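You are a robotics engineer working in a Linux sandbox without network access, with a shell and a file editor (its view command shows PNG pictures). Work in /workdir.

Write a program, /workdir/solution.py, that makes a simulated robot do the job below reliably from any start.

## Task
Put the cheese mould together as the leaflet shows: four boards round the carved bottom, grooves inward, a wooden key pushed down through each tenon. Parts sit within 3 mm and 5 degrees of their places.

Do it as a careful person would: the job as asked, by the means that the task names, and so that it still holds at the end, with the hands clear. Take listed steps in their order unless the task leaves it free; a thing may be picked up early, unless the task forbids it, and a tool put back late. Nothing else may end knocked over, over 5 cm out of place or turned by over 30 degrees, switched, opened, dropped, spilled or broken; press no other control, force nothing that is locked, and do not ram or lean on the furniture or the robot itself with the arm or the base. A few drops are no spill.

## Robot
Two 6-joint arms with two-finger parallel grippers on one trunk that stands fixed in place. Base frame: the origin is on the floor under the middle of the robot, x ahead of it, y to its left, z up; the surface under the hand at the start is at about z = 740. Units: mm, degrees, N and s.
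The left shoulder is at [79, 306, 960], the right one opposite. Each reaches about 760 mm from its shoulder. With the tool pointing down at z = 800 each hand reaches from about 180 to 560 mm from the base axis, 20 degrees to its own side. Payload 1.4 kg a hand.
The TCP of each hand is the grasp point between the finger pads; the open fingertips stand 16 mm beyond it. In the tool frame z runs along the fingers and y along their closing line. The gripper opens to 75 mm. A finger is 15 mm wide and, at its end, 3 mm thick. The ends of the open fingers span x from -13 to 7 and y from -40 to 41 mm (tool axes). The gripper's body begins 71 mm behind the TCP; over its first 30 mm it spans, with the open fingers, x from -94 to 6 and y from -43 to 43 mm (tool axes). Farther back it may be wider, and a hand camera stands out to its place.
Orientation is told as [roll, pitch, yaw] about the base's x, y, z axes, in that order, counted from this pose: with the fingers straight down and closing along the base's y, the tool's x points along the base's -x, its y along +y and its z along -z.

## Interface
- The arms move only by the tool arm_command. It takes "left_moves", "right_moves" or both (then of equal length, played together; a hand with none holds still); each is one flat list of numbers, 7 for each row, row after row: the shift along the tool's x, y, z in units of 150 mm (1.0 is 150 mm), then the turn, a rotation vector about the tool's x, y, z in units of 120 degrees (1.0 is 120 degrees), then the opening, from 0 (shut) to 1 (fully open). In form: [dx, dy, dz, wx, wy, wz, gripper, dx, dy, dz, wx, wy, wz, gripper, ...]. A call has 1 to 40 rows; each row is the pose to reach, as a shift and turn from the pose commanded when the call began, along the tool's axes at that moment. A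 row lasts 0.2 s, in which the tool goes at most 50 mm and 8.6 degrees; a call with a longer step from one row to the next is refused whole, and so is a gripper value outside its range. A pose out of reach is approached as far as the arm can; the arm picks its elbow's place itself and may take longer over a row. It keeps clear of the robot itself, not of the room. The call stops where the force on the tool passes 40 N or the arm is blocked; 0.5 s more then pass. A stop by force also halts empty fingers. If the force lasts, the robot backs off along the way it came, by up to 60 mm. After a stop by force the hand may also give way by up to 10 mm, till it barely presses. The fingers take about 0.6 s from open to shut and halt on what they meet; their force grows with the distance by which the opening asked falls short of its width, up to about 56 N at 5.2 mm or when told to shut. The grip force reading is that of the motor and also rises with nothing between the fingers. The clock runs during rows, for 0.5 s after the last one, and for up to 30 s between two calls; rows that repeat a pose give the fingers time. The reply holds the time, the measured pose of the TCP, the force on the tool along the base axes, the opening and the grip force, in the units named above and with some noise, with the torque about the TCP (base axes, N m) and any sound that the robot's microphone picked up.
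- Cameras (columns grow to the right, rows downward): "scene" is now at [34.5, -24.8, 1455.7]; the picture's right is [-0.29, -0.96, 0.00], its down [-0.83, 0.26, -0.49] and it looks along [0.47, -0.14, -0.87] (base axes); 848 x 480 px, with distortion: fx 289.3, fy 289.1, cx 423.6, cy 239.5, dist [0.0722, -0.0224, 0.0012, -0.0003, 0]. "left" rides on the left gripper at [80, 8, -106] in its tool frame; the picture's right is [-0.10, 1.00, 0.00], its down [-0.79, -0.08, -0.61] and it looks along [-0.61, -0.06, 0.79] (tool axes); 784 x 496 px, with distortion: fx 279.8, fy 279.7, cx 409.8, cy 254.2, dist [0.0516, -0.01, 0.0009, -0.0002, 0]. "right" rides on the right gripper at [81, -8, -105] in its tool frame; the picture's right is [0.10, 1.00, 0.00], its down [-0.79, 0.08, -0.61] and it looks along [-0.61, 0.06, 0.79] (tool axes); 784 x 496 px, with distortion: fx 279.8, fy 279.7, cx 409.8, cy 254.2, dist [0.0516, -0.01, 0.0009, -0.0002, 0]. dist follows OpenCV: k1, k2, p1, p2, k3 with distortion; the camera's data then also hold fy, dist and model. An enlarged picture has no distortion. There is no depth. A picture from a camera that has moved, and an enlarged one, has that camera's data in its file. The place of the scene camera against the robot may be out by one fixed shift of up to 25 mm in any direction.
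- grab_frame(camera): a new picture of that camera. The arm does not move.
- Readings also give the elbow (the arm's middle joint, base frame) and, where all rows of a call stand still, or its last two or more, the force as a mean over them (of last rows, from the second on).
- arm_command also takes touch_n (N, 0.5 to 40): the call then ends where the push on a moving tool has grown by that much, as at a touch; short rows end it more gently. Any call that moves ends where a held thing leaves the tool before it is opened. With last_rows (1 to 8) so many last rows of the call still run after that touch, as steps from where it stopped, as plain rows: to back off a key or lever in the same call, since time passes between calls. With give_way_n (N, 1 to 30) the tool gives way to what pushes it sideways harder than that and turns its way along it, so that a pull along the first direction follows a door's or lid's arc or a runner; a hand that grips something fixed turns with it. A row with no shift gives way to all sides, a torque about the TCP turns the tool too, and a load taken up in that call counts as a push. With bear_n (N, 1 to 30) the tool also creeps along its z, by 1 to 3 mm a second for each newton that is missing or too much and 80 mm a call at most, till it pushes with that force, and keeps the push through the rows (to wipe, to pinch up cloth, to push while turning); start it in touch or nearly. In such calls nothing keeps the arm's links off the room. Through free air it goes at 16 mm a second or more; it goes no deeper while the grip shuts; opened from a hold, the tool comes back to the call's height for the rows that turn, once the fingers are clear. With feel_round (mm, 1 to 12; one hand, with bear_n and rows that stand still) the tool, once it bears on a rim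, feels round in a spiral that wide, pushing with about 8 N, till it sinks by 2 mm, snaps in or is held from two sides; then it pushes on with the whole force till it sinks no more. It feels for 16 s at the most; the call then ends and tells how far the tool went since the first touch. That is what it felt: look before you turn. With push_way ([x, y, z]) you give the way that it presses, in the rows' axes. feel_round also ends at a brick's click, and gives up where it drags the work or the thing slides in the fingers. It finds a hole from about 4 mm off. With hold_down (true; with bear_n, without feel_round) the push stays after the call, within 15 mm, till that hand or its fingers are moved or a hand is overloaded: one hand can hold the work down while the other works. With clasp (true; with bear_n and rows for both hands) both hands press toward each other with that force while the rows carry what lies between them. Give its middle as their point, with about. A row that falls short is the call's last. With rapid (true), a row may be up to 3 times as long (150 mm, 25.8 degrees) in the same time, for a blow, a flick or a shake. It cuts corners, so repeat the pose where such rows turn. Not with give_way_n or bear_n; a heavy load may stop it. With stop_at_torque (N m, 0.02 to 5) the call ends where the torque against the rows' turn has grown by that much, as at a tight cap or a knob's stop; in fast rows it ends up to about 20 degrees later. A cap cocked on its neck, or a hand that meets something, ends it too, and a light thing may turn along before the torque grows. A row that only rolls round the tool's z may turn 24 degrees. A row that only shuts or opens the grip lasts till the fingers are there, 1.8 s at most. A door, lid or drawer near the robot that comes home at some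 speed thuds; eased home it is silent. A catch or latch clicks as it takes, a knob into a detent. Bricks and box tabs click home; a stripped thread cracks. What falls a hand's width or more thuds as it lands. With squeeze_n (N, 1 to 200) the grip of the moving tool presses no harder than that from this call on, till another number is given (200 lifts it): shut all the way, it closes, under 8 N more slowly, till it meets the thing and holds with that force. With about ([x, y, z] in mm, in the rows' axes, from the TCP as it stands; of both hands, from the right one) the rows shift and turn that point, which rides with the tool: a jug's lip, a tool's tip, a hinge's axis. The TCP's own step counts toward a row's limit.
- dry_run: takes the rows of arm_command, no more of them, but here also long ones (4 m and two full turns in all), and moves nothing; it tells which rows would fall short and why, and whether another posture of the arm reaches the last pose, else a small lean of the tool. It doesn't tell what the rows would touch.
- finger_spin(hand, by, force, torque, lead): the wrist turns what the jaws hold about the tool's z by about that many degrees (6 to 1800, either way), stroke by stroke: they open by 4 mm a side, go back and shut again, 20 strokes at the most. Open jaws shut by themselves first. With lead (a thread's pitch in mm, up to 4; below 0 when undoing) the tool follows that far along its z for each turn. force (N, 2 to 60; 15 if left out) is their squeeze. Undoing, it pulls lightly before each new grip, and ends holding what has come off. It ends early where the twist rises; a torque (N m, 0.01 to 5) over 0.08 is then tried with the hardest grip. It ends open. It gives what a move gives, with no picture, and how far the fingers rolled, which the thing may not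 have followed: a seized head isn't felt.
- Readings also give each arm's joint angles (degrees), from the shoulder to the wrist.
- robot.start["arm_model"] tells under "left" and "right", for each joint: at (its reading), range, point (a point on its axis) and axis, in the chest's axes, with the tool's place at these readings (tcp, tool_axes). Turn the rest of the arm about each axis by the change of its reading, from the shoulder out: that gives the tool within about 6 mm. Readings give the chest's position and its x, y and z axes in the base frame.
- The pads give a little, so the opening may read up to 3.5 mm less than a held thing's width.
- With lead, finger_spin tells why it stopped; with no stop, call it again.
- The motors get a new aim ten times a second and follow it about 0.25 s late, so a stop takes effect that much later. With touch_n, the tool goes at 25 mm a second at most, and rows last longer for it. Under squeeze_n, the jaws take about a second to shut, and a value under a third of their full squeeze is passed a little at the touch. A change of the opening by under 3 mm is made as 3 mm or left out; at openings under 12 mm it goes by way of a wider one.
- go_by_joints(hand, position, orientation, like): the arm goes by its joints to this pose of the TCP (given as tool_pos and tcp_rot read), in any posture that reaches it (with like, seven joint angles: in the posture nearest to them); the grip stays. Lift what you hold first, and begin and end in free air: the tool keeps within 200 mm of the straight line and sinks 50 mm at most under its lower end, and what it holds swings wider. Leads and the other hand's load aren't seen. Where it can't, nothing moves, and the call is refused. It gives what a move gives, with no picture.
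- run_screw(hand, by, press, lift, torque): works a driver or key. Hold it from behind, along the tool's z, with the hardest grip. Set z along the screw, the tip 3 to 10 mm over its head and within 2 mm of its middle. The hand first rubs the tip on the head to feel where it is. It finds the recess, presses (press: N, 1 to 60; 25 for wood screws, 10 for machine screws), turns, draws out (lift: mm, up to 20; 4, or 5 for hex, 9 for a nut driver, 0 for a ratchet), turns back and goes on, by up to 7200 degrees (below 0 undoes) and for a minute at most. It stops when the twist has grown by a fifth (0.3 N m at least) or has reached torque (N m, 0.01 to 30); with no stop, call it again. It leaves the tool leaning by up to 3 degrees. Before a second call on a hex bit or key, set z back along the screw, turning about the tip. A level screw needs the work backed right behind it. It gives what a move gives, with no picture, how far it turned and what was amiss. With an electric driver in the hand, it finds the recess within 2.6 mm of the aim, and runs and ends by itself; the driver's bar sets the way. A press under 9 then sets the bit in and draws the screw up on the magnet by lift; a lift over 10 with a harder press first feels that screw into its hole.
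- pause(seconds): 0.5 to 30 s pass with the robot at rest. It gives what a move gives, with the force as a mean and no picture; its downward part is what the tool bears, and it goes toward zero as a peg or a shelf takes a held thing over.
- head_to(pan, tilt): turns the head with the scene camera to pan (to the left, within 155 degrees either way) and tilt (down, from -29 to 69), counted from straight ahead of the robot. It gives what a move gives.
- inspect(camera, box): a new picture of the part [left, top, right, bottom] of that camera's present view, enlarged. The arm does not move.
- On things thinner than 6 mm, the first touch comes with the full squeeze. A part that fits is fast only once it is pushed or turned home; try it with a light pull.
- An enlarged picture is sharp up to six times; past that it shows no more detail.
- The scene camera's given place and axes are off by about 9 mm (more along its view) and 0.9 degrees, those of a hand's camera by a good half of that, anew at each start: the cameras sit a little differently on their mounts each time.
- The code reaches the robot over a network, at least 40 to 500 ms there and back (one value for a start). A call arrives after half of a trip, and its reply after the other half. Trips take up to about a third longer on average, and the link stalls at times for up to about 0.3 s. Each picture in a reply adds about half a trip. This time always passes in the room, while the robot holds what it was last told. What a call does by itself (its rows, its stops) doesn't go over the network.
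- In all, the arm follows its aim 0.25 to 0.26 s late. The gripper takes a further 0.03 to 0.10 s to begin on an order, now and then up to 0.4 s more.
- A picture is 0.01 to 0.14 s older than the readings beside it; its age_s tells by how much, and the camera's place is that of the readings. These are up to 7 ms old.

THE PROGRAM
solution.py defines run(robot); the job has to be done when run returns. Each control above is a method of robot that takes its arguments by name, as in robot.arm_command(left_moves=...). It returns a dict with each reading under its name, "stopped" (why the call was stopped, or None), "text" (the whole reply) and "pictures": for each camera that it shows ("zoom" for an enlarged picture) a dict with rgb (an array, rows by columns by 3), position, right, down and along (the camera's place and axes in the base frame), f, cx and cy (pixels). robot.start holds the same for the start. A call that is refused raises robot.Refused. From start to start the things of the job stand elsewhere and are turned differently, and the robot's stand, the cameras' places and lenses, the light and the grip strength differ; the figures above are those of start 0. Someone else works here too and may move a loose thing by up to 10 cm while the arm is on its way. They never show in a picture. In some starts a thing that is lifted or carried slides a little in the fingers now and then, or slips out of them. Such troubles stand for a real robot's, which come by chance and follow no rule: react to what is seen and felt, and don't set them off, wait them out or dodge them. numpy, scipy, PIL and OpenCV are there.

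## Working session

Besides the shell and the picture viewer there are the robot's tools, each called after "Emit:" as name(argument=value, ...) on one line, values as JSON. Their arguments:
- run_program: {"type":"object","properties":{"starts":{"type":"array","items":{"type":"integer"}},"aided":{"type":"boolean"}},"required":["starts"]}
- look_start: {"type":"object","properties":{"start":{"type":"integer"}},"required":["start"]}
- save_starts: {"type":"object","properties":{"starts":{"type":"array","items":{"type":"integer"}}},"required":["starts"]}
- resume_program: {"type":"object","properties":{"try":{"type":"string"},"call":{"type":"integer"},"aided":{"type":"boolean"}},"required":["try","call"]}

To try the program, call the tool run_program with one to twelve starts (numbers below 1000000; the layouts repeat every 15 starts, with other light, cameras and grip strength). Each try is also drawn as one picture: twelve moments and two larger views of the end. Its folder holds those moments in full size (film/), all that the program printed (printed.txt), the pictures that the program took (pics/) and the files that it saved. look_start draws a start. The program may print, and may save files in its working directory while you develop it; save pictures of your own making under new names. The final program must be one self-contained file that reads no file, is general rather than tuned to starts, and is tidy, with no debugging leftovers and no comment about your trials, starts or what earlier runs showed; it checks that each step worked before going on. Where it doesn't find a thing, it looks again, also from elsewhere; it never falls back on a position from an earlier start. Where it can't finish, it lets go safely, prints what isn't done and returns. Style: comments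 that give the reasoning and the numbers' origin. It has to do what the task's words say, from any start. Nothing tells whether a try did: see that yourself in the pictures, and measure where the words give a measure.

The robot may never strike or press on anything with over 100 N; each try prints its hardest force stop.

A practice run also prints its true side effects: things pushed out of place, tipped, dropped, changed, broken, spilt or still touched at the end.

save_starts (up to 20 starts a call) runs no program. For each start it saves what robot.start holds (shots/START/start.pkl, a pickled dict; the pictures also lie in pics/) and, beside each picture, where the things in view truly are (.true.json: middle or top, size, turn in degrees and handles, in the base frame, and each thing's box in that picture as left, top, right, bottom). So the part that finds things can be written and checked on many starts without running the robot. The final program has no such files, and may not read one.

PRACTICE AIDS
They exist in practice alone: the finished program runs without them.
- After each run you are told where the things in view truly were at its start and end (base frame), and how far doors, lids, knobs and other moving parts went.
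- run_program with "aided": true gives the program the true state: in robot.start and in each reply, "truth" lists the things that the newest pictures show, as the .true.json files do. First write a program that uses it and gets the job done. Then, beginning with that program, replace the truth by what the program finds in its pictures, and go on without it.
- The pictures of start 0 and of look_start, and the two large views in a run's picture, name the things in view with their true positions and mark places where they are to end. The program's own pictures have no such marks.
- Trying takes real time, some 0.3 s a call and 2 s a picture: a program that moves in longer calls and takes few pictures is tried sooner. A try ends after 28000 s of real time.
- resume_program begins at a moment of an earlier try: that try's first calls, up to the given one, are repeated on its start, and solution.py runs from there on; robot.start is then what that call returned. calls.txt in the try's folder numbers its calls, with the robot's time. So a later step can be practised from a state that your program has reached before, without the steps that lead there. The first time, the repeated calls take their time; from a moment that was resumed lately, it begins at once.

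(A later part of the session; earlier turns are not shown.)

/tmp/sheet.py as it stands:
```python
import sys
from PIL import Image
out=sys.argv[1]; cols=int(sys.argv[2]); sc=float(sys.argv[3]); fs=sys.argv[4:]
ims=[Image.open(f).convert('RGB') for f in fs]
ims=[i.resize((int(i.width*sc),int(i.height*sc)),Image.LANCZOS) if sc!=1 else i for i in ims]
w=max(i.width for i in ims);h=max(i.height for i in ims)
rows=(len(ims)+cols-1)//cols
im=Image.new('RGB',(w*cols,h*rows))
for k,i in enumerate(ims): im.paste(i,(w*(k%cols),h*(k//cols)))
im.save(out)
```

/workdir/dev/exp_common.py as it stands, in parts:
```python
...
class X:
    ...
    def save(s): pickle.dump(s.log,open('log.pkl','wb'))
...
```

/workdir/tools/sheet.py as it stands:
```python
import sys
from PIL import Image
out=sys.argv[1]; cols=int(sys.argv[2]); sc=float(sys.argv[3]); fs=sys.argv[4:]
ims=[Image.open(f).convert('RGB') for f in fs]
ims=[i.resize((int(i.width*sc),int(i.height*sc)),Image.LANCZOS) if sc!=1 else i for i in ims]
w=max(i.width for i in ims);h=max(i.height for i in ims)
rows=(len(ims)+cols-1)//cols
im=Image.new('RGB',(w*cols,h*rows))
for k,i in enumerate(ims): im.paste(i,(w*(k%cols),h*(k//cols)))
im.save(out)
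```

View /tmp/a.png

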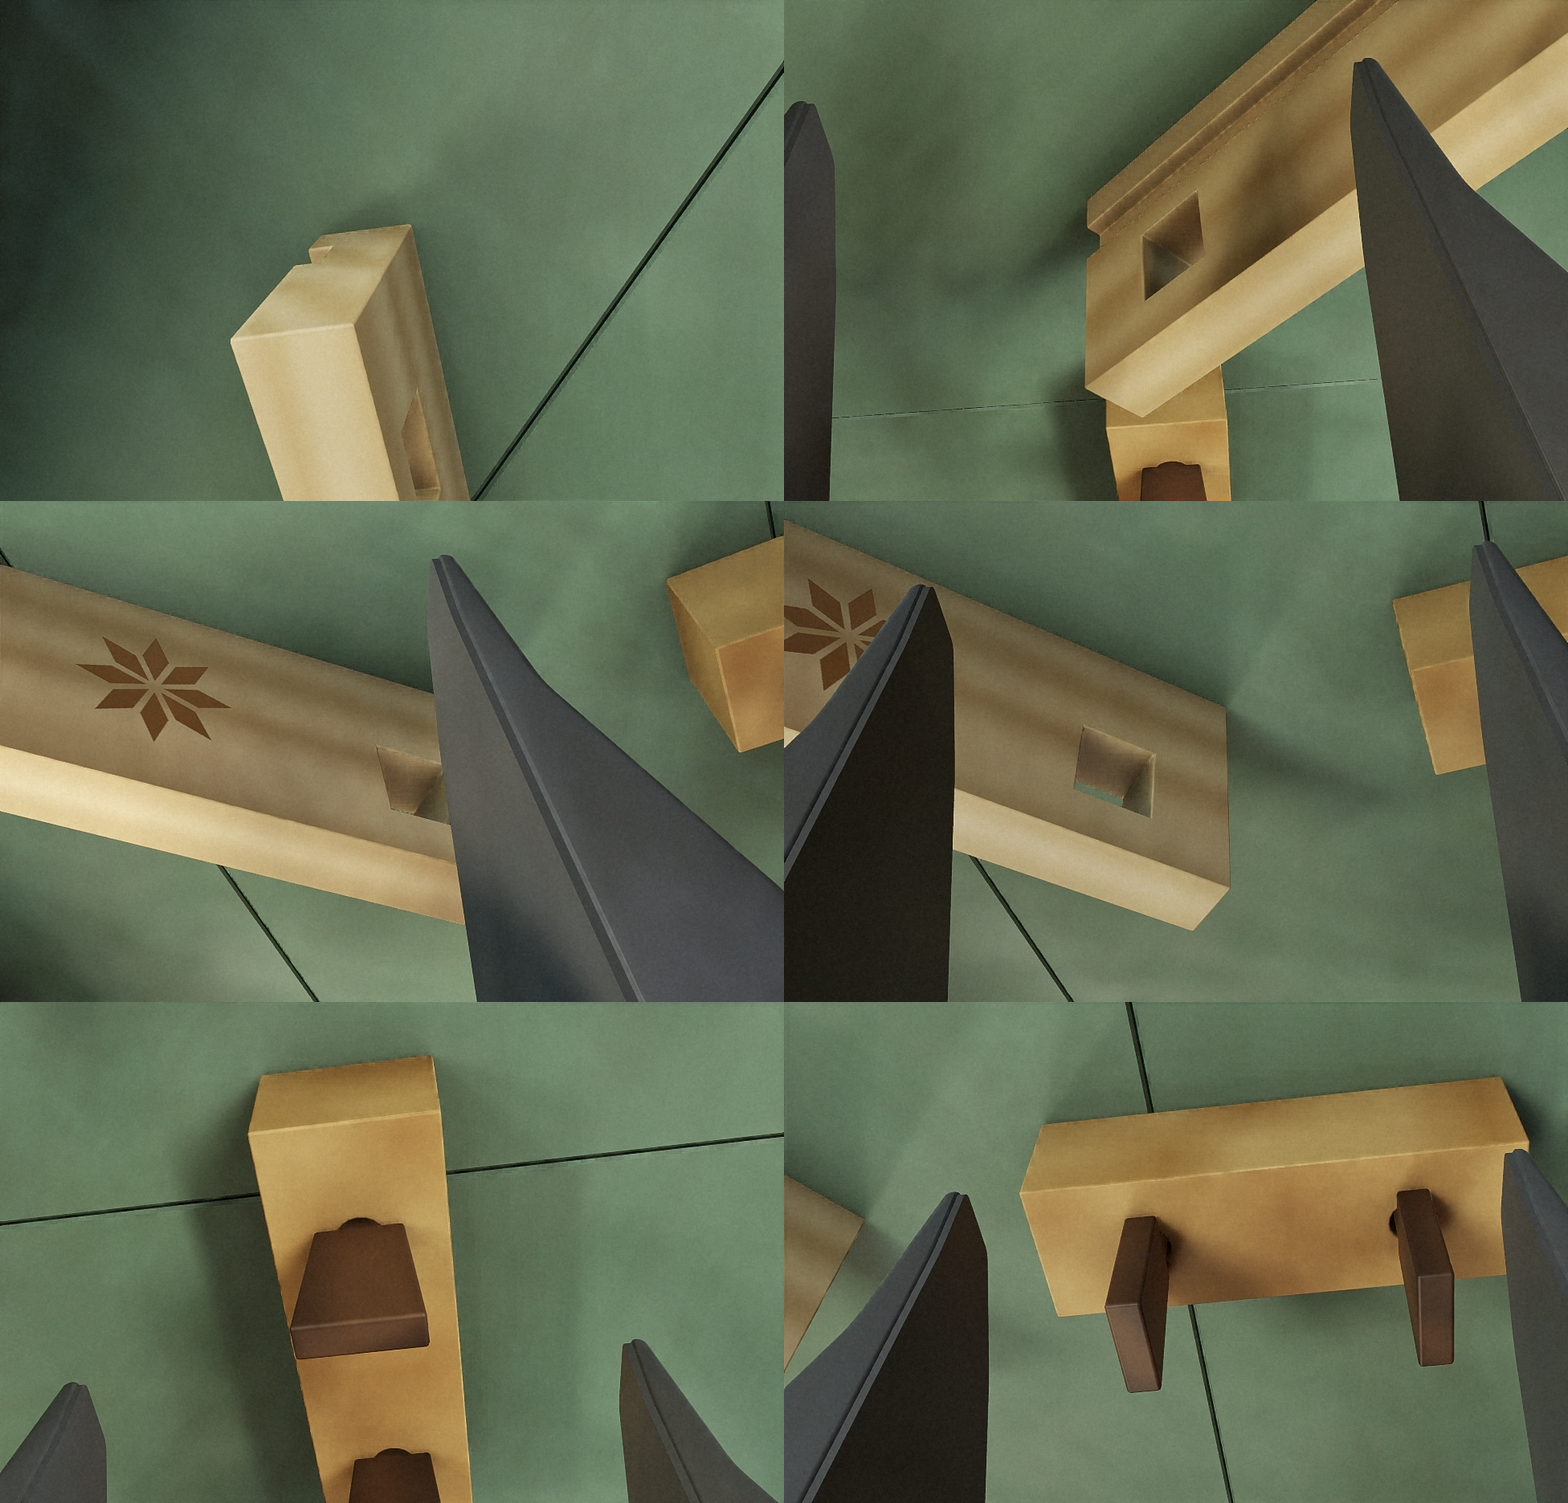

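View /tmp/b.png

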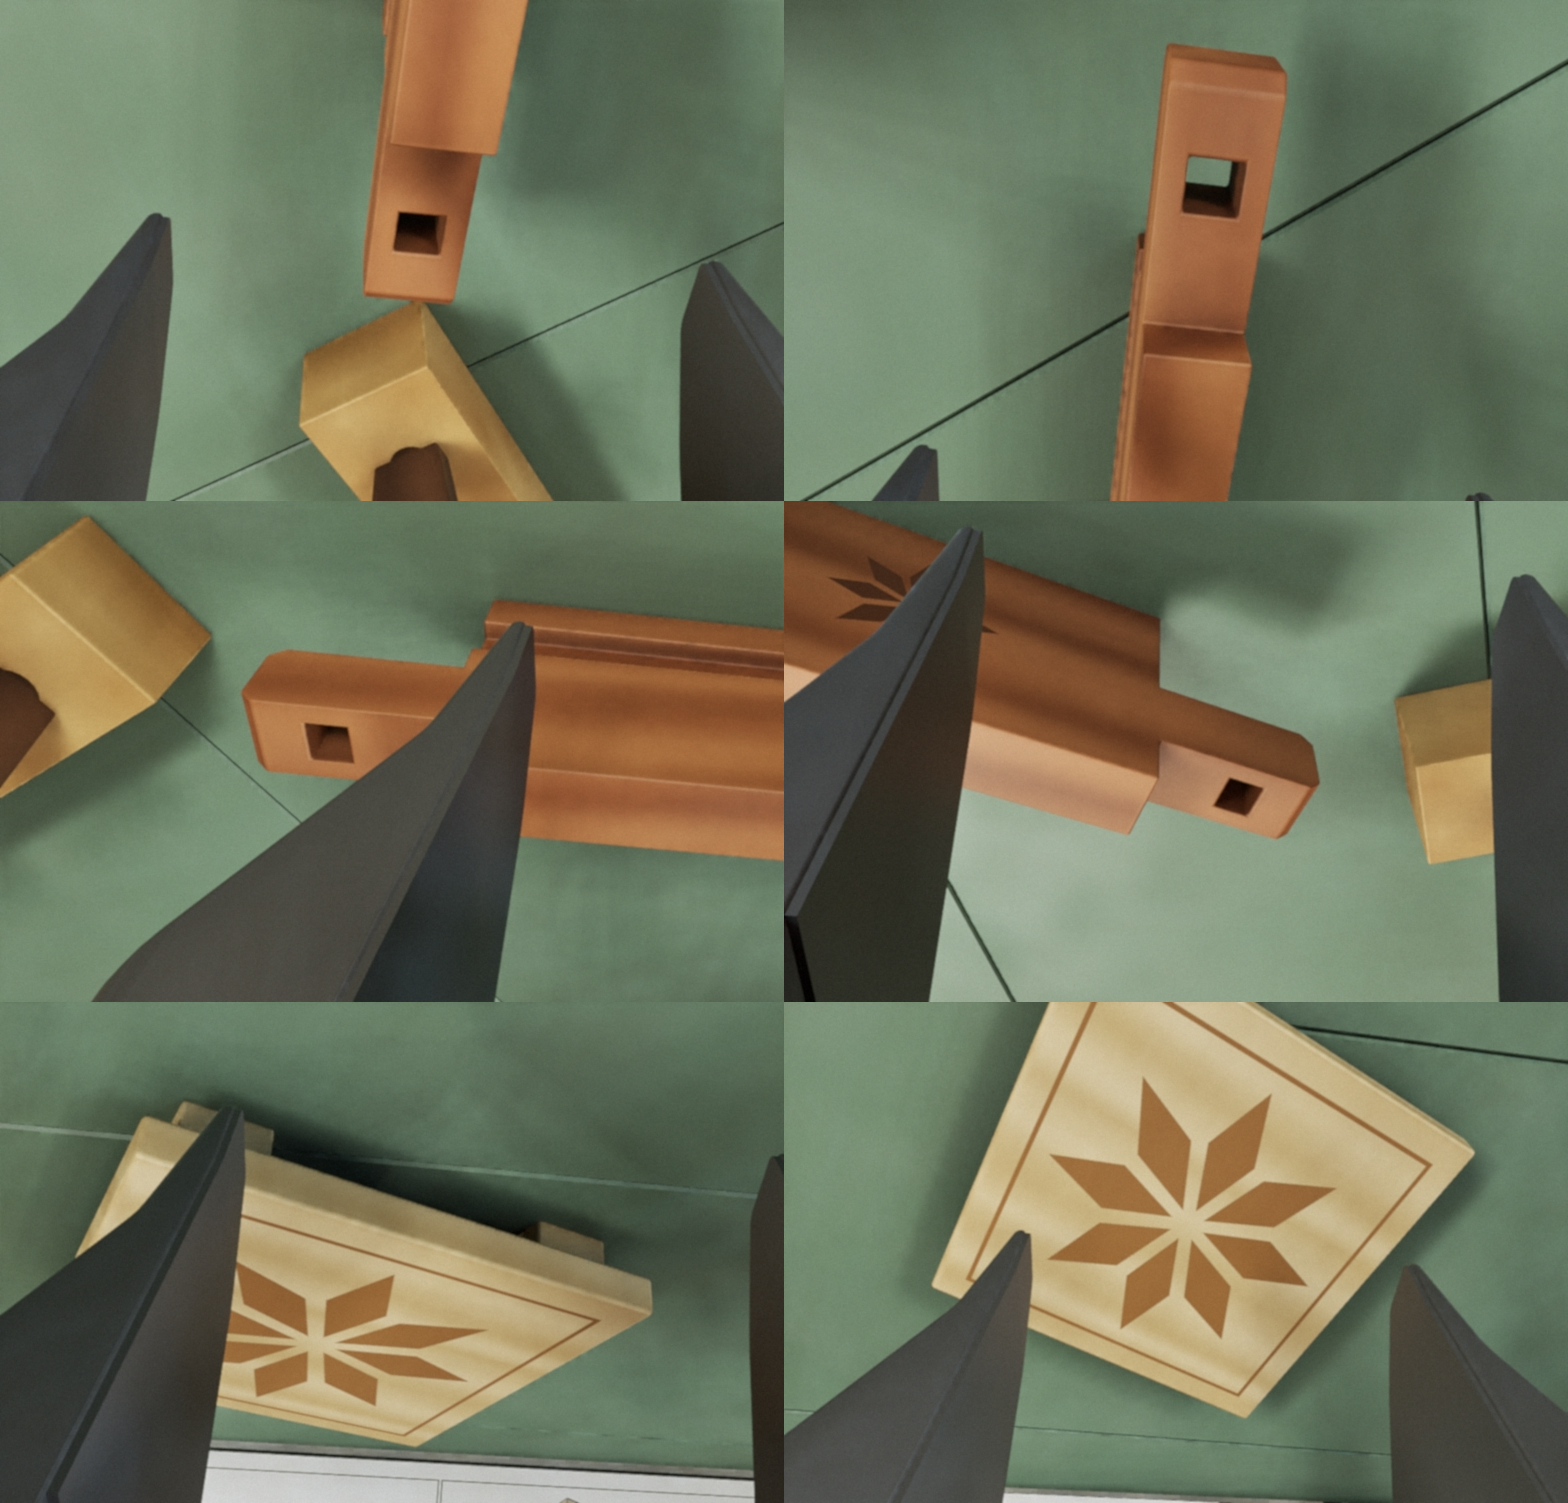

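```bash
cd /workdir; cat > dev/measure.py <<'E'
"""Dev tool: fit part dimensions and camera poses to close-ups."""
import numpy as np, cv2, json, glob, pickle
from scipy.spatial import ConvexHull
from scipy.spatial.transform import Rotation as Rot
from PIL import Image
def T_of(p,yaw):
    T=np.eye(4);T[:3,:3]=Rot.from_euler('z',yaw,degrees=True).as_matrix();T[:3,3]=p;return T
def ex(v,c=np.zeros(3)):
    T=np.eye(4);T[:3,:3]=Rot.from_rotvec(v[3:]).as_matrix();T[:3,3]=v[:3]+c-T[:3,:3]@c;return T
def ap(T,P): return P@T[:3,:3].T+T[:3,3]
def loop(P): P=np.array(P,float); return [(a,b) for a,b in zip(P,np.roll(P,-1,0))]
def prism(A,B): return loop(A)+loop(B)+[(np.array(a,float),np.array(b,float)) for a,b in zip(A,B)]
def boxp(x0,x1,y0,y1,z0,z1): return [[x,y,z] for x in(x0,x1) for y in(y0,y1) for z in(z0,z1)]
def rect(x0,x1,y0,y1): return [(x0,y0),(x1,y0),(x1,y1),(x0,y1)]
D=dict(Lb=56,tw=8.5,tz0=30,tz1=50,cx=92,cz=3,cy=0.5,h0=74,h1=84,hw=4.5,g0=11,g1=23,gd=6,m0=55.5,m1=74.5,mz0=29,mz1=51,n0=55.5,n1=74.5,nz0=29,nz1=51,
       pz=12,fr=54,s0=5,s1=30,s2=50,sw=8,HL=55,HW=18,HH=30,kw=9,kz=30,bs0=2,bs1=11,bs2=18,bsw=3,bsz=32,tsz=32)
def star(r0,r1,r2,w):
    out=[]
    for k in range(8):
        c,s=np.cos(k*np.pi/4),np.sin(k*np.pi/4)
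        out.append([(a*c-b*s,a*s+b*c) for a,b in((r0,0),(r1,w),(r2,0),(r1,-w))])
    return out
def shapes(d):
    g=type('o',(),d); S={}
    prof=[(-9,0),(9,0),(9,g.g0),(9-g.gd,g.g0),(9-g.gd,g.g1),(9,g.g1),(9,64),(-9,64)]
    def body(L): return prism([(-L,y,z) for y,z in prof],[(L,y,z) for y,z in prof]),[boxp(-L,L,-9,9,0,g.g0),boxp(-L,L,-9,9-g.gd,0,64),boxp(-L,L,-9,9,g.g1,64)]
    e,s=body(g.Lb)
    for q in(1,-1):
        a=[(q*g.Lb,y,z) for y,z in rect(-g.tw,g.tw,g.tz0,g.tz1)]; b=[(q*g.cx,y,z) for y,z in rect(-g.tw,g.tw,g.tz0,g.tz1)]
        c=[(q*98,y,z) for y,z in rect(-g.tw+g.cy,g.tw-g.cy,g.tz0+g.cz,g.tz1-g.cz)]
        e+=loop(a)+loop(c)+list(zip(a,b))+list(zip(b,c))+loop([(q*x,y,g.tz1) for x,y in rect(g.h0,g.h1,-g.hw,g.hw)]); s.append(a+b+c)
    for p in star(g.bs0,g.bs1,g.bs2,g.bsw): e+=loop([(a,-9,g.tsz+b) for a,b in p])
    S['tenon']=e,s
    e,s=body(98)
    for q in(1,-1):
        e+=loop([(q*x,9,z) for x,z in rect(g.m0,g.m1,g.mz0,g.mz1)])+loop([(q*x,-9,z) for x,z in rect(g.n0,g.n1,g.nz0,g.nz1)])
    for p in star(g.bs0,g.bs1,g.bs2,g.bsw): e+=loop([(a,-9,g.bsz+b) for a,b in p])
    S['mortise']=e,s
    e=prism([(x,y,g.pz) for x,y in rect(-62,62,-62,62)],[(x,y,22) for x,y in rect(-62,62,-62,62)])
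    for p in star(g.s0,g.s1,g.s2,g.sw): e+=loop([(a,b,22) for a,b in p])
    S['bottom']=e,[boxp(-62,62,-62,62,g.pz,22)]
    a=[(x,y,0) for x,y in rect(-g.HL,g.HL,-g.HW,g.HW)];b=[(x,y,g.HH) for x,y,_ in a]
    S['holder']=prism(a,b),[a+b]
    a=[(x,y,g.kz) for x,y in rect(-g.kw,g.kw,-3.5,3.5)];b=[(x,y,64) for x,y in rect(-12,12,-3.5,3.5)]
    S['key']=prism(a,b),[a+b]
    return {k:(np.array([[np.array(a,float),np.array(b,float)] for a,b in e]),s) for k,(e,s) in S.items()}
class Pic:
    def __init__(s,f):
        s.f=f; j=json.load(open(f[:-4]+'.json')); s.j=j; s.rgb=np.array(Image.open(f).convert('RGB')).astype(np.float32)
        s.F=np.array([j['f'],j.get('fy',j['f'])]); s.c=np.array([j['cx'],j['cy']]); s.d=np.array(j.get('dist',[0]*5),float)
        s.T0=np.eye(4); s.T0[:3,:3]=Rot.from_matrix(np.array([j['right'],j['down'],j['along']]).T).as_matrix(); s.T0[:3,3]=j['position']
    def px(s,n):
        x,y=n[...,0],n[...,1]; r=x*x+y*y; k1,k2,p1,p2,k3=s.d; k=1+r*(k1+r*(k2+r*k3))
        return np.stack([x*k+2*p1*x*y+p2*(r+2*x*x),y*k+p1*(r+2*y*y)+2*p2*x*y],-1)*s.F+s.c
    def get(s,n,img=None):
        u=s.px(n).astype(np.float32); return cv2.remap(s.rgb if img is None else img,u[...,0],u[...,1],cv2.INTER_LINEAR,borderMode=cv2.BORDER_REPLICATE)
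def norm(Tc,P):
    q=(P-Tc[:3,3])@Tc[:3,:3]; return q[...,:2]/q[...,2:],q[...,2]
def visible(C,P,solids):
    ok=np.ones(len(P),bool)
    for V in solids:
        eq=np.unique(ConvexHull(V).equations.round(6),axis=0); A,b=eq[:,:3],eq[:,3]+0.15
        n0=A@C+b; dn=(P-C)@A.T
        with np.errstate(all='ignore'): t=-n0/dn
        t0=np.where(dn<0,t,0).max(1).clip(0); t1=np.where(dn>0,t,1).min(1).clip(None,1)
        ok&=~(t0<t1)
    return ok
def samples(pic,Tc,parts,S,step=8):
    solids=[ap(T,np.array(v,float)) for k,T in parts for v in S[k][1]]
    out=[]
    for i,(k,T) in enumerate(parts):
        E=ap(T,S[k][0]); n,z=norm(Tc,E)
        for j in range(len(E)):
            if z[j].min()<20: continue
            L=np.linalg.norm(n[j,0]-n[j,1])*pic.F[0]; m=int(min(L/step,60))
            for t in (np.arange(m)+.5)/max(m,1): out.append((i,j,t,*(E[j,0]*(1-t)+E[j,1]*t),*(n[j,1]-n[j,0])))
    o=np.array(out); n,z=norm(Tc,o[:,3:6]); u=pic.px(n); H,W=pic.rgb.shape[:2]
    ok=(u[:,0]>4)&(u[:,0]<W-4)&(u[:,1]>4)&(u[:,1]<H-4)&(np.abs(n).max(1)<1.6); o=o[ok]; n=n[ok]
    ok=visible(Tc[:3,3],o[:,3:6],solids); o=o[ok]; n=n[ok]
    t=o[:,6:8]/np.linalg.norm(o[:,6:8],axis=1)[:,None]
    return o[:,0].astype(int),o[:,1].astype(int),o[:,2],o[:,3:6],n,np.c_[-t[:,1],t[:,0]]
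def search(pic,n,nr,R):
    from scipy.ndimage import gaussian_filter1d as gf
    s=np.arange(-R-3,R+3.01,.5); t=np.c_[nr[:,1],-nr[:,0]]; f=pic.F[0]
    pr=sum(pic.get(n[:,None]+(s[None,:,None]*nr[:,None]+a*t[:,None])/f) for a in(-2,-1,0,1,2))/5
    g=np.linalg.norm(gf(pr,1.6,axis=1,order=1),axis=2)*2
    pk=np.zeros_like(g,bool); pk[:,1:-1]=(g[:,1:-1]>g[:,:-2])&(g[:,1:-1]>=g[:,2:]); pk&=np.abs(s)<=R
    k=(pk*np.minimum(g,15)*np.exp(-(s/R)**2*1.5)).argmax(1).clip(1,len(s)-2); i=np.arange(len(k))
    a,b,c=g[i,k-1],g[i,k],g[i,k+1]; d=s[k]+.25*(a-c)/np.minimum(a-2*b+c,-1e-6)
    dark=np.minimum(pr[i,(k-6).clip(0)],1e9); d2=pr[i,(k+6).clip(0,len(s)-1)]
    grey=lambda p:(p[:,0]<p[:,2]*1.12)&(p[:,1]<p[:,0]*1.1)|(p.max(1)<45)
    return d,pk[i,k]&(b>2.0)&~grey(dark)&~grey(d2)
def draw(pic,Tc,parts,S,sc=1):
    im=cv2.resize(pic.rgb,None,fx=sc,fy=sc,interpolation=cv2.INTER_CUBIC).clip(0,255).astype(np.uint8).copy()
    for u in pic.px(samples(pic,Tc,parts,S,5/sc)[4]): cv2.circle(im,tuple((((u+.5)*sc-.5)*16).astype(int)),10,(0,0,255),-1,cv2.LINE_AA,4)
    return im
def fitcam(pic,Tc,parts,S,Rs=(12,8,5,3,2,2),T0=None):
    for R in Rs:
        i,j,t,P,n,nr=samples(pic,Tc,parts,S,5); d,ok=search(pic,n,nr,R); f=pic.F[0]
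        tgt=((n*nr).sum(1)+d/f)[ok];P=P[ok];nr=nr[ok]
        res=lambda T:((norm(T,P)[0]*nr).sum(1)-tgt)*f
        for it in range(4):
            r=res(Tc); J=np.array([(res(Tc@ex(v*1e-5))-r)/1e-5 for v in np.eye(6)]).T; w=1/(1+(r/(R/4))**2)
            Tc=Tc@ex(-np.linalg.solve(J.T@(J*w[:,None])+np.diag([.05]*3+[2000]*3)*R,J.T@(w*r)))
    r=res(Tc); return Tc,np.median(np.abs(r)),ok.mean()
def coarse(pic,Tc,parts,S):
    """rotation search on a wood mask"""
    r=pic.rgb+5; m=np.tanh((np.log(r[...,0]/r[...,1])-.0)*12)*(r[...,0]>r[...,2]*1.3)-(r[...,1]>r[...,0]*1.08)*1.
    m=cv2.GaussianBlur(m.astype(np.float32),(0,0),1.5)
    P=[]
    rng=np.random.default_rng(0)
    for k,T in parts:
        for v in S[k][1]:
            v=np.array(v,float); w=rng.dirichlet(np.ones(len(v))*.15,120); P.append(ap(T,w@v))
    P=np.vstack(P); P=P[norm(Tc,P)[1]>30]; P=P[np.abs(norm(Tc,P)[0]).max(1)<1.3]
    best=None
    for rad,st in((7,1.),(1,.33)):
        a=np.radians(np.arange(-rad,rad+.01,st)); V=np.array(np.meshgrid(a,a,a)).reshape(3,-1).T
        R=Rot.from_rotvec(V).as_matrix(); q=(P-Tc[:3,3])@Tc[:3,:3]; q=np.einsum('pi,vij->vpj',q,R)
        sc=pic.get(q[...,:2]/q[...,2:],m).mean(1); Tc=Tc@ex(np.r_[0,0,0,V[sc.argmax()]])
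    return Tc
PARTS0=[('bottom',T_of([509,-181,740],-113)),('tenon',T_of([634,181,740],-130)),('mortise',T_of([302,206,740],133)),('tenon',T_of([319,-359,740],143)),('mortise',T_of([615,-516,740],-99)),
 ('holder',T_of([482,145,740],0)),('holder',T_of([482,-445,740],0))]+[('key',T_of([x,y,740],-90)) for x in(452,512) for y in(145,-445)]
E
cat > /tmp/m1.py <<'E'
import sys; sys.path.insert(0,'/workdir/dev')
from measure import *
S=shapes(D); out={}; ims=[]
fs=sorted(glob.glob('runs/005_start0/pics/*_left.png')+glob.glob('runs/005_start0/pics/*_right.png'))+['runs/005_start0/pics/000_scene.png']
for f in fs:
    p=Pic(f); T=coarse(p,p.T0,PARTS0,S); T,e,ok=fitcam(p,T,PARTS0,S); out[f]=T
    print(f[-13:],(T[:3,3]-p.T0[:3,3]).round(1),Rot.from_matrix(T[:3,:3]@p.T0[:3,:3].T).as_rotvec(degrees=True).round(2),round(e,2),round(ok,2))
    Image.fromarray(draw(p,T,PARTS0,S)).save('/tmp/o_'+f.split('/')[-1])
pickle.dump(out,open('/tmp/cams.pkl','wb'))
E
python3 /tmp/m1.py; python3 tools/sheet.py /tmp/a.png 2 1 /tmp/o_{017_left,034_left,048_right,061_right}.png
```

```text
/000_left.png [2.3 1.9 4.6] [ 2.49 -0.15 -1.24] 0.44 0.77
000_right.png [  6.2 -10.8  -0.1] [ 0.43 -1.53  1.62] 0.4 0.65
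/002_left.png [-2.5  2.5 -8.4] [ 1.37 -1.58 -0.68] 0.35 0.74
/005_left.png [ 2.4  3.7 -5.3] [ 0.74 -1.5  -0.6 ] 0.32 0.65
/009_left.png [ 2.2  3.9 -4.3] [ 0.83 -1.42 -0.9 ] 0.26 0.59
/013_left.png [-1.  15.   1.9] [ 0.97 13.04 -2.1 ] 0.85 0.35
/017_left.png [-3.7  4.6 -8.9] [ 0.76 -1.96 -0.5 ] 0.36 0.77
/021_left.png [ 5.1 -3.2 -1. ] [ 0.75 -1.29 -0.86] 0.33 0.76
/026_left.png [ 6.2 -1.5 -1.3] [ 0.89 -1.18 -0.67] 0.4 0.6
/031_left.png [ -3.4  -0.2 -10.1] [ 1.94 -1.97  0.3 ] 0.63 0.84
/034_left.png [ 5.  -2.4 -2.7] [ 0.82 -1.25 -0.75] 0.39 0.69
/038_left.png [-0.8  6.  -1.1] [ 1.69 -0.61 -1.25] 0.29 0.7
041_right.png [  6.3 -10.3   2.6] [ 0.97 -1.18  1.47] 0.42 0.6
043_right.png [-1.2 -8.7 -4.3] [-0.28 -2.09  1.23] 0.57 0.72
048_right.png [ -0.   -9.7 -10.1] [-0.56 -3.08  0.91] 0.6 0.59
051_right.png [8.6 1.4 4.5] [ 0.69 -1.01  1.64] 0.47 0.58
057_right.png [-12.4  -5.6   7.9] [ 0.81 -1.51  1.24] 0.43 0.75
061_right.png [-13.3  -5.    7.7] [ 0.83 -1.7   1.51] 0.43 0.71
065_right.png [  4.9 -10.6   2.6] [ 1.26 -1.21  1.34] 0.53 0.54
067_right.png [ 6.5 -9.9  3.8] [ 1.36 -0.61  1.52] 0.45 0.84
071_right.png [-2.5 -0.1 -0.7] [-5.98  7.17 -4.95] 0.97 0.35
074_right.png [ 5.9 -9.   3.7] [ 1.28 -0.57  1.61] 0.43 0.8
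077_right.png [ 6.8 -9.4  3.5] [ 1.25 -0.7   1.56] 0.52 0.87
000_scene.png [ 25.1  16.9 -20.4] [ 1.2  -0.63  0.02] 0.19 0.98
```

View /tmp/a.png

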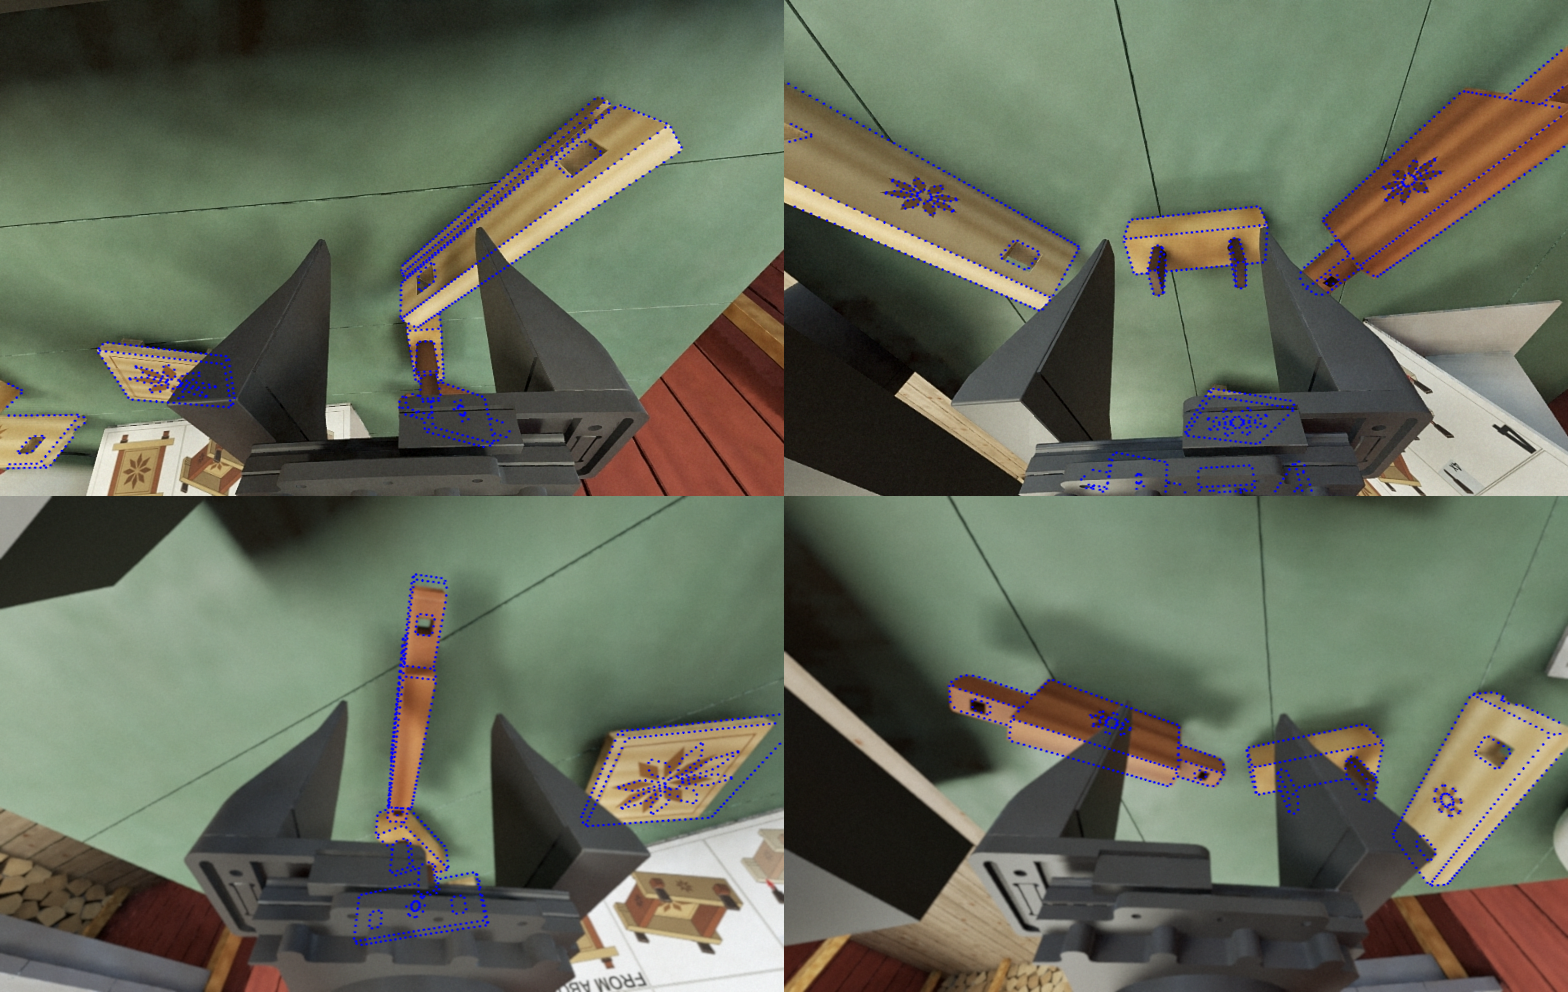

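```bash
cd /workdir; cat > /tmp/m2.py <<'E'
import sys; sys.path.insert(0,'/workdir/dev')
from measure import *
cams=pickle.load(open('/tmp/cams.pkl','rb'))
S=shapes(D)
fs=sorted(glob.glob('runs/005_start0/pics/*.png'))
pics=[];grp=[];C=[]
def rel(f): p=Pic(f); return cams[f],p.T0
for f in fs:
    p=Pic(f)
    if '000_' in f: continue
    if 'zoom' not in f:
        ref='runs/005_start0/pics/'+('009_left.png' if 'left' in f else '067_right.png')
        Tr,T0r=rel(ref)
        # start from the reference's correction: world rotation + shift in the camera
        T=p.T0.copy(); T[:3,:3]=Tr[:3,:3]@T0r[:3,:3].T@p.T0[:3,:3]; T[:3,3]+=p.T0[:3,:3]@T0r[:3,:3].T@(Tr[:3,3]-T0r[:3,3])
        c=[fitcam(p,T,PARTS0,S,(8,5,3,2,2)),fitcam(p,cams[f],PARTS0,S,(3,2,2))]
        T,e,ok=max(c,key=lambda c:c[2]-c[1]*.5); C.append(np.linalg.inv(p.T0)@T)
    pics.append(p); grp.append(len(C)-1)
Tr,T0r=rel('runs/005_start0/pics/000_scene.png'); C.append(np.linalg.inv(T0r)@Tr)
for f in sorted(glob.glob('runs/003_start0/pics/*zoom.png'))[5:]: pics.append(Pic(f)); grp.append(len(C)-1)
names=[k for k in D if k!='fr']; d=dict(D); parts=list(PARTS0); nd=len(names); npart=len(parts)
N=nd+3*npart+6*len(C)
for it,Rmm in enumerate((2,2,1.5,1.2,1,.8,.6,.5,.4,.4)):
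    S=shapes(d); dS=[]
    for k in names:
        d2=dict(d); d2[k]+=.01; S2=shapes(d2); dS.append({q:(S2[q][0]-S[q][0])/.01 for q in S})
    dS={q:np.array([a[q] for a in dS]) for q in S}
    H=np.zeros((N,N)); b=np.zeros(N); stats=[]
    for p,g in zip(pics,grp):
        Tc=p.T0@C[g]; i,j,t,P,n,nr=samples(p,Tc,parts,S,6); f=p.F[0]; z=norm(Tc,P)[1]
        R=max(1.5,Rmm*f/np.median(z)); dd,ok=search(p,n,nr,R)
        q=(P-Tc[:3,3])@Tc[:3,:3]; gq=np.c_[nr,-(nr*n).sum(1)]/z[:,None]*f; gw=gq@Tc[:3,:3].T
        J=np.zeros((len(P),N))
        for m in range(len(P)):
            k,T=parts[i[m]]; e=dS[k][:,j[m]]; J[m,:nd]=(e[:,0]*(1-t[m])+e[:,1]*t[m])@(T[:3,:3].T@gw[m])
            r=P[m]-T[:3,3]; J[m,nd+3*i[m]:nd+3*i[m]+3]=gw[m,0],gw[m,1],r[0]*gw[m,1]-r[1]*gw[m,0]
        o=nd+3*npart+6*g; J[:,o:o+3]=-gq; J[:,o+3:o+6]=-np.cross(q,gq)
        w=ok/(1+(dd/(R/3))**2)*(1 if 'zoom' in p.f else 2)
        H+=J.T@(J*w[:,None]); b+=J.T@(w*dd); stats.append(np.median(np.abs(dd[ok])))
    pr=np.r_[[3]*nd,[3,3,3e4]*npart,[.1,.1,.1,1e3,1e3,1e3]*len(C)]
    for m,((k,T),(_,T0)) in enumerate(zip(parts,PARTS0)):
        o=nd+3*m; e=np.r_[T0[:2,3]-T[:2,3],Rot.from_matrix(T0[:3,:3]@T[:3,:3].T).as_rotvec()[2]]; b[o:o+3]+=pr[o:o+3]*e
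    x=np.linalg.solve(H+np.diag(pr),b)
    for k,v in zip(names,x): d[k]+=v
    parts=[(k,ex(np.r_[x[nd+3*m:nd+3*m+2],0,0,0,x[nd+3*m+2]],T[:3,3])@T) for m,(k,T) in enumerate(parts)]
    C=[c@ex(x[nd+3*npart+6*g:][:6]) for g,c in enumerate(C)]
    print(it,np.mean(stats).round(2))
print({k:round(float(v),2) for k,v in d.items()})
for k,T in parts: print(k,T[:2,3].round(2),np.degrees(np.arctan2(T[1,0],T[0,0])).round(2))
S=shapes(d); out={}
for p,g,st in zip(pics,grp,stats):
    T=p.T0@C[g]; out[p.f]=T
    if 'zoom' not in p.f: print(p.f[-13:],(T[:3,3]-p.T0[:3,3]).round(1),Rot.from_matrix(T[:3,:3]@p.T0[:3,:3].T).as_rotvec(degrees=True).round(2),round(st,2))
    Image.fromarray(draw(p,T,parts,S)).save('/tmp/o_'+p.f[7]+'_'+p.f.split('/')[-1])
print('scene',(T[:3,3]-p.T0[:3,3]).round(1),Rot.from_matrix(T[:3,:3]@p.T0[:3,:3].T).as_rotvec(degrees=True).round(2))
pickle.dump((out,parts,d),open('dev/ba0.pkl','wb'))
E
time python3 /tmp/m2.py; python3 tools/sheet.py /tmp/a.png 2 1 /tmp/o_5_{018,027,049,053,062,078}_zoom.png
```

```text
0 1.19
1 0.74
2 0.54
3 0.47
4 0.44
5 0.41
6 0.38
7 0.36
8 0.35
9 0.34
{'Lb': 57.76, 'tw': 8.95, 'tz0': 31.17, 'tz1': 50.84, 'cx': 95.01, 'cz': 2.67, 'cy': 0.09, 'h0': 75.06, 'h1': 85.37, 'hw': 4.67, 'g0': 10.46, 'g1': 23.04, 'gd': 5.17, 'm0': 57.49, 'm1': 74.31, 'mz0': 30.17, 'mz1': 52.07, 'n0': 57.2, 'n1': 75.21, 'nz0': 30.08, 'nz1': 51.73, 'pz': 12.25, 'fr': 54.0, 's0': 5.33, 's1': 25.87, 's2': 46.68, 'sw': 7.89, 'HL': 55.06, 'HW': 18.06, 'HH': 29.44, 'kw': 8.75, 'kz': 30.31, 'bs0': 2.02, 'bs1': 10.62, 'bs2': 19.46, 'bsw': 3.27, 'bsz': 31.43, 'tsz': 31.36}
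bottom [ 508.82 -181.15] -113.06
tenon [634.71 181.96] -129.64
mortise [301.6  207.29] 133.17
tenon [ 318.77 -359.81] 143.48
mortise [ 615.24 -516.77] -99.25
holder [482.07 145.74] 0.03
holder [ 482.04 -446.11] 0.0
key [451.95 145.89] -89.94
key [ 451.86 -446.05] -89.85
key [512.13 145.81] -89.82
key [ 511.8  -445.81] -89.67
/002_left.png [ -8.4   8.2 -10.1] [ 0.71 -2.46 -0.53] 0.19
/005_left.png [-0.2  6.  -5.3] [ 0.68 -1.76 -0.49] 0.35
/009_left.png [ 0.8  5.5 -4.4] [ 0.76 -1.58 -0.76] 0.23
/013_left.png [-10.1  -1.3 -15. ] [ 3.67 -2.68 -1.65] 0.77
/017_left.png [-4.5  6.  -9. ] [ 0.72 -2.01 -0.54] 0.32
/021_left.png [ 3.8 -1.8 -0.8] [ 0.8  -1.52 -0.81] 0.26
/026_left.png [ 5.5  0.3 -1. ] [ 0.83 -1.27 -0.64] 0.3
/031_left.png [-4.1  6.9 -7.7] [ 0.44 -1.65 -0.6 ] 0.35
/034_left.png [ 4.4 -1.1 -2.1] [ 0.86 -1.39 -0.72] 0.28
/038_left.png [-4.2  7.1 -5.7] [ 1.16 -1.12 -0.82] 0.16
041_right.png [  5.  -10.9   2.5] [ 0.93 -1.35  1.49] 0.27
043_right.png [ -2.  -13.6   4.1] [ 1.06 -1.49  1.56] 0.32
048_right.png [-1.3 -9.5 -7.1] [-0.88 -2.73  1.24] 0.69
051_right.png [ 8.9 -0.3  3.8] [ 0.79 -1.1   1.66] 0.41
057_right.png [-14.1  -6.6   8.2] [ 0.98 -1.75  1.33] 0.28
061_right.png [-14.2  -5.7   8.4] [ 0.96 -1.78  1.58] 0.26
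065_right.png [  5.5 -11.1   3.9] [ 1.19 -0.92  1.35] 0.33
067_right.png [  5.8 -10.4   3.7] [ 1.37 -0.67  1.53] 0.29
071_right.png [  2.8 -10.7   6.5] [ 0.6  -0.56  1.76] 0.36
074_right.png [ 5.5 -9.3  4.1] [ 1.29 -0.56  1.61] 0.26
077_right.png [ 5.8 -9.8  3.3] [ 1.22 -0.89  1.56] 0.28
scene [ 24.3  16.9 -17.8] [ 1.25 -0.68  0.08]
real	0m40.008s
user	1m0.699s
sys	0m0.259s
```

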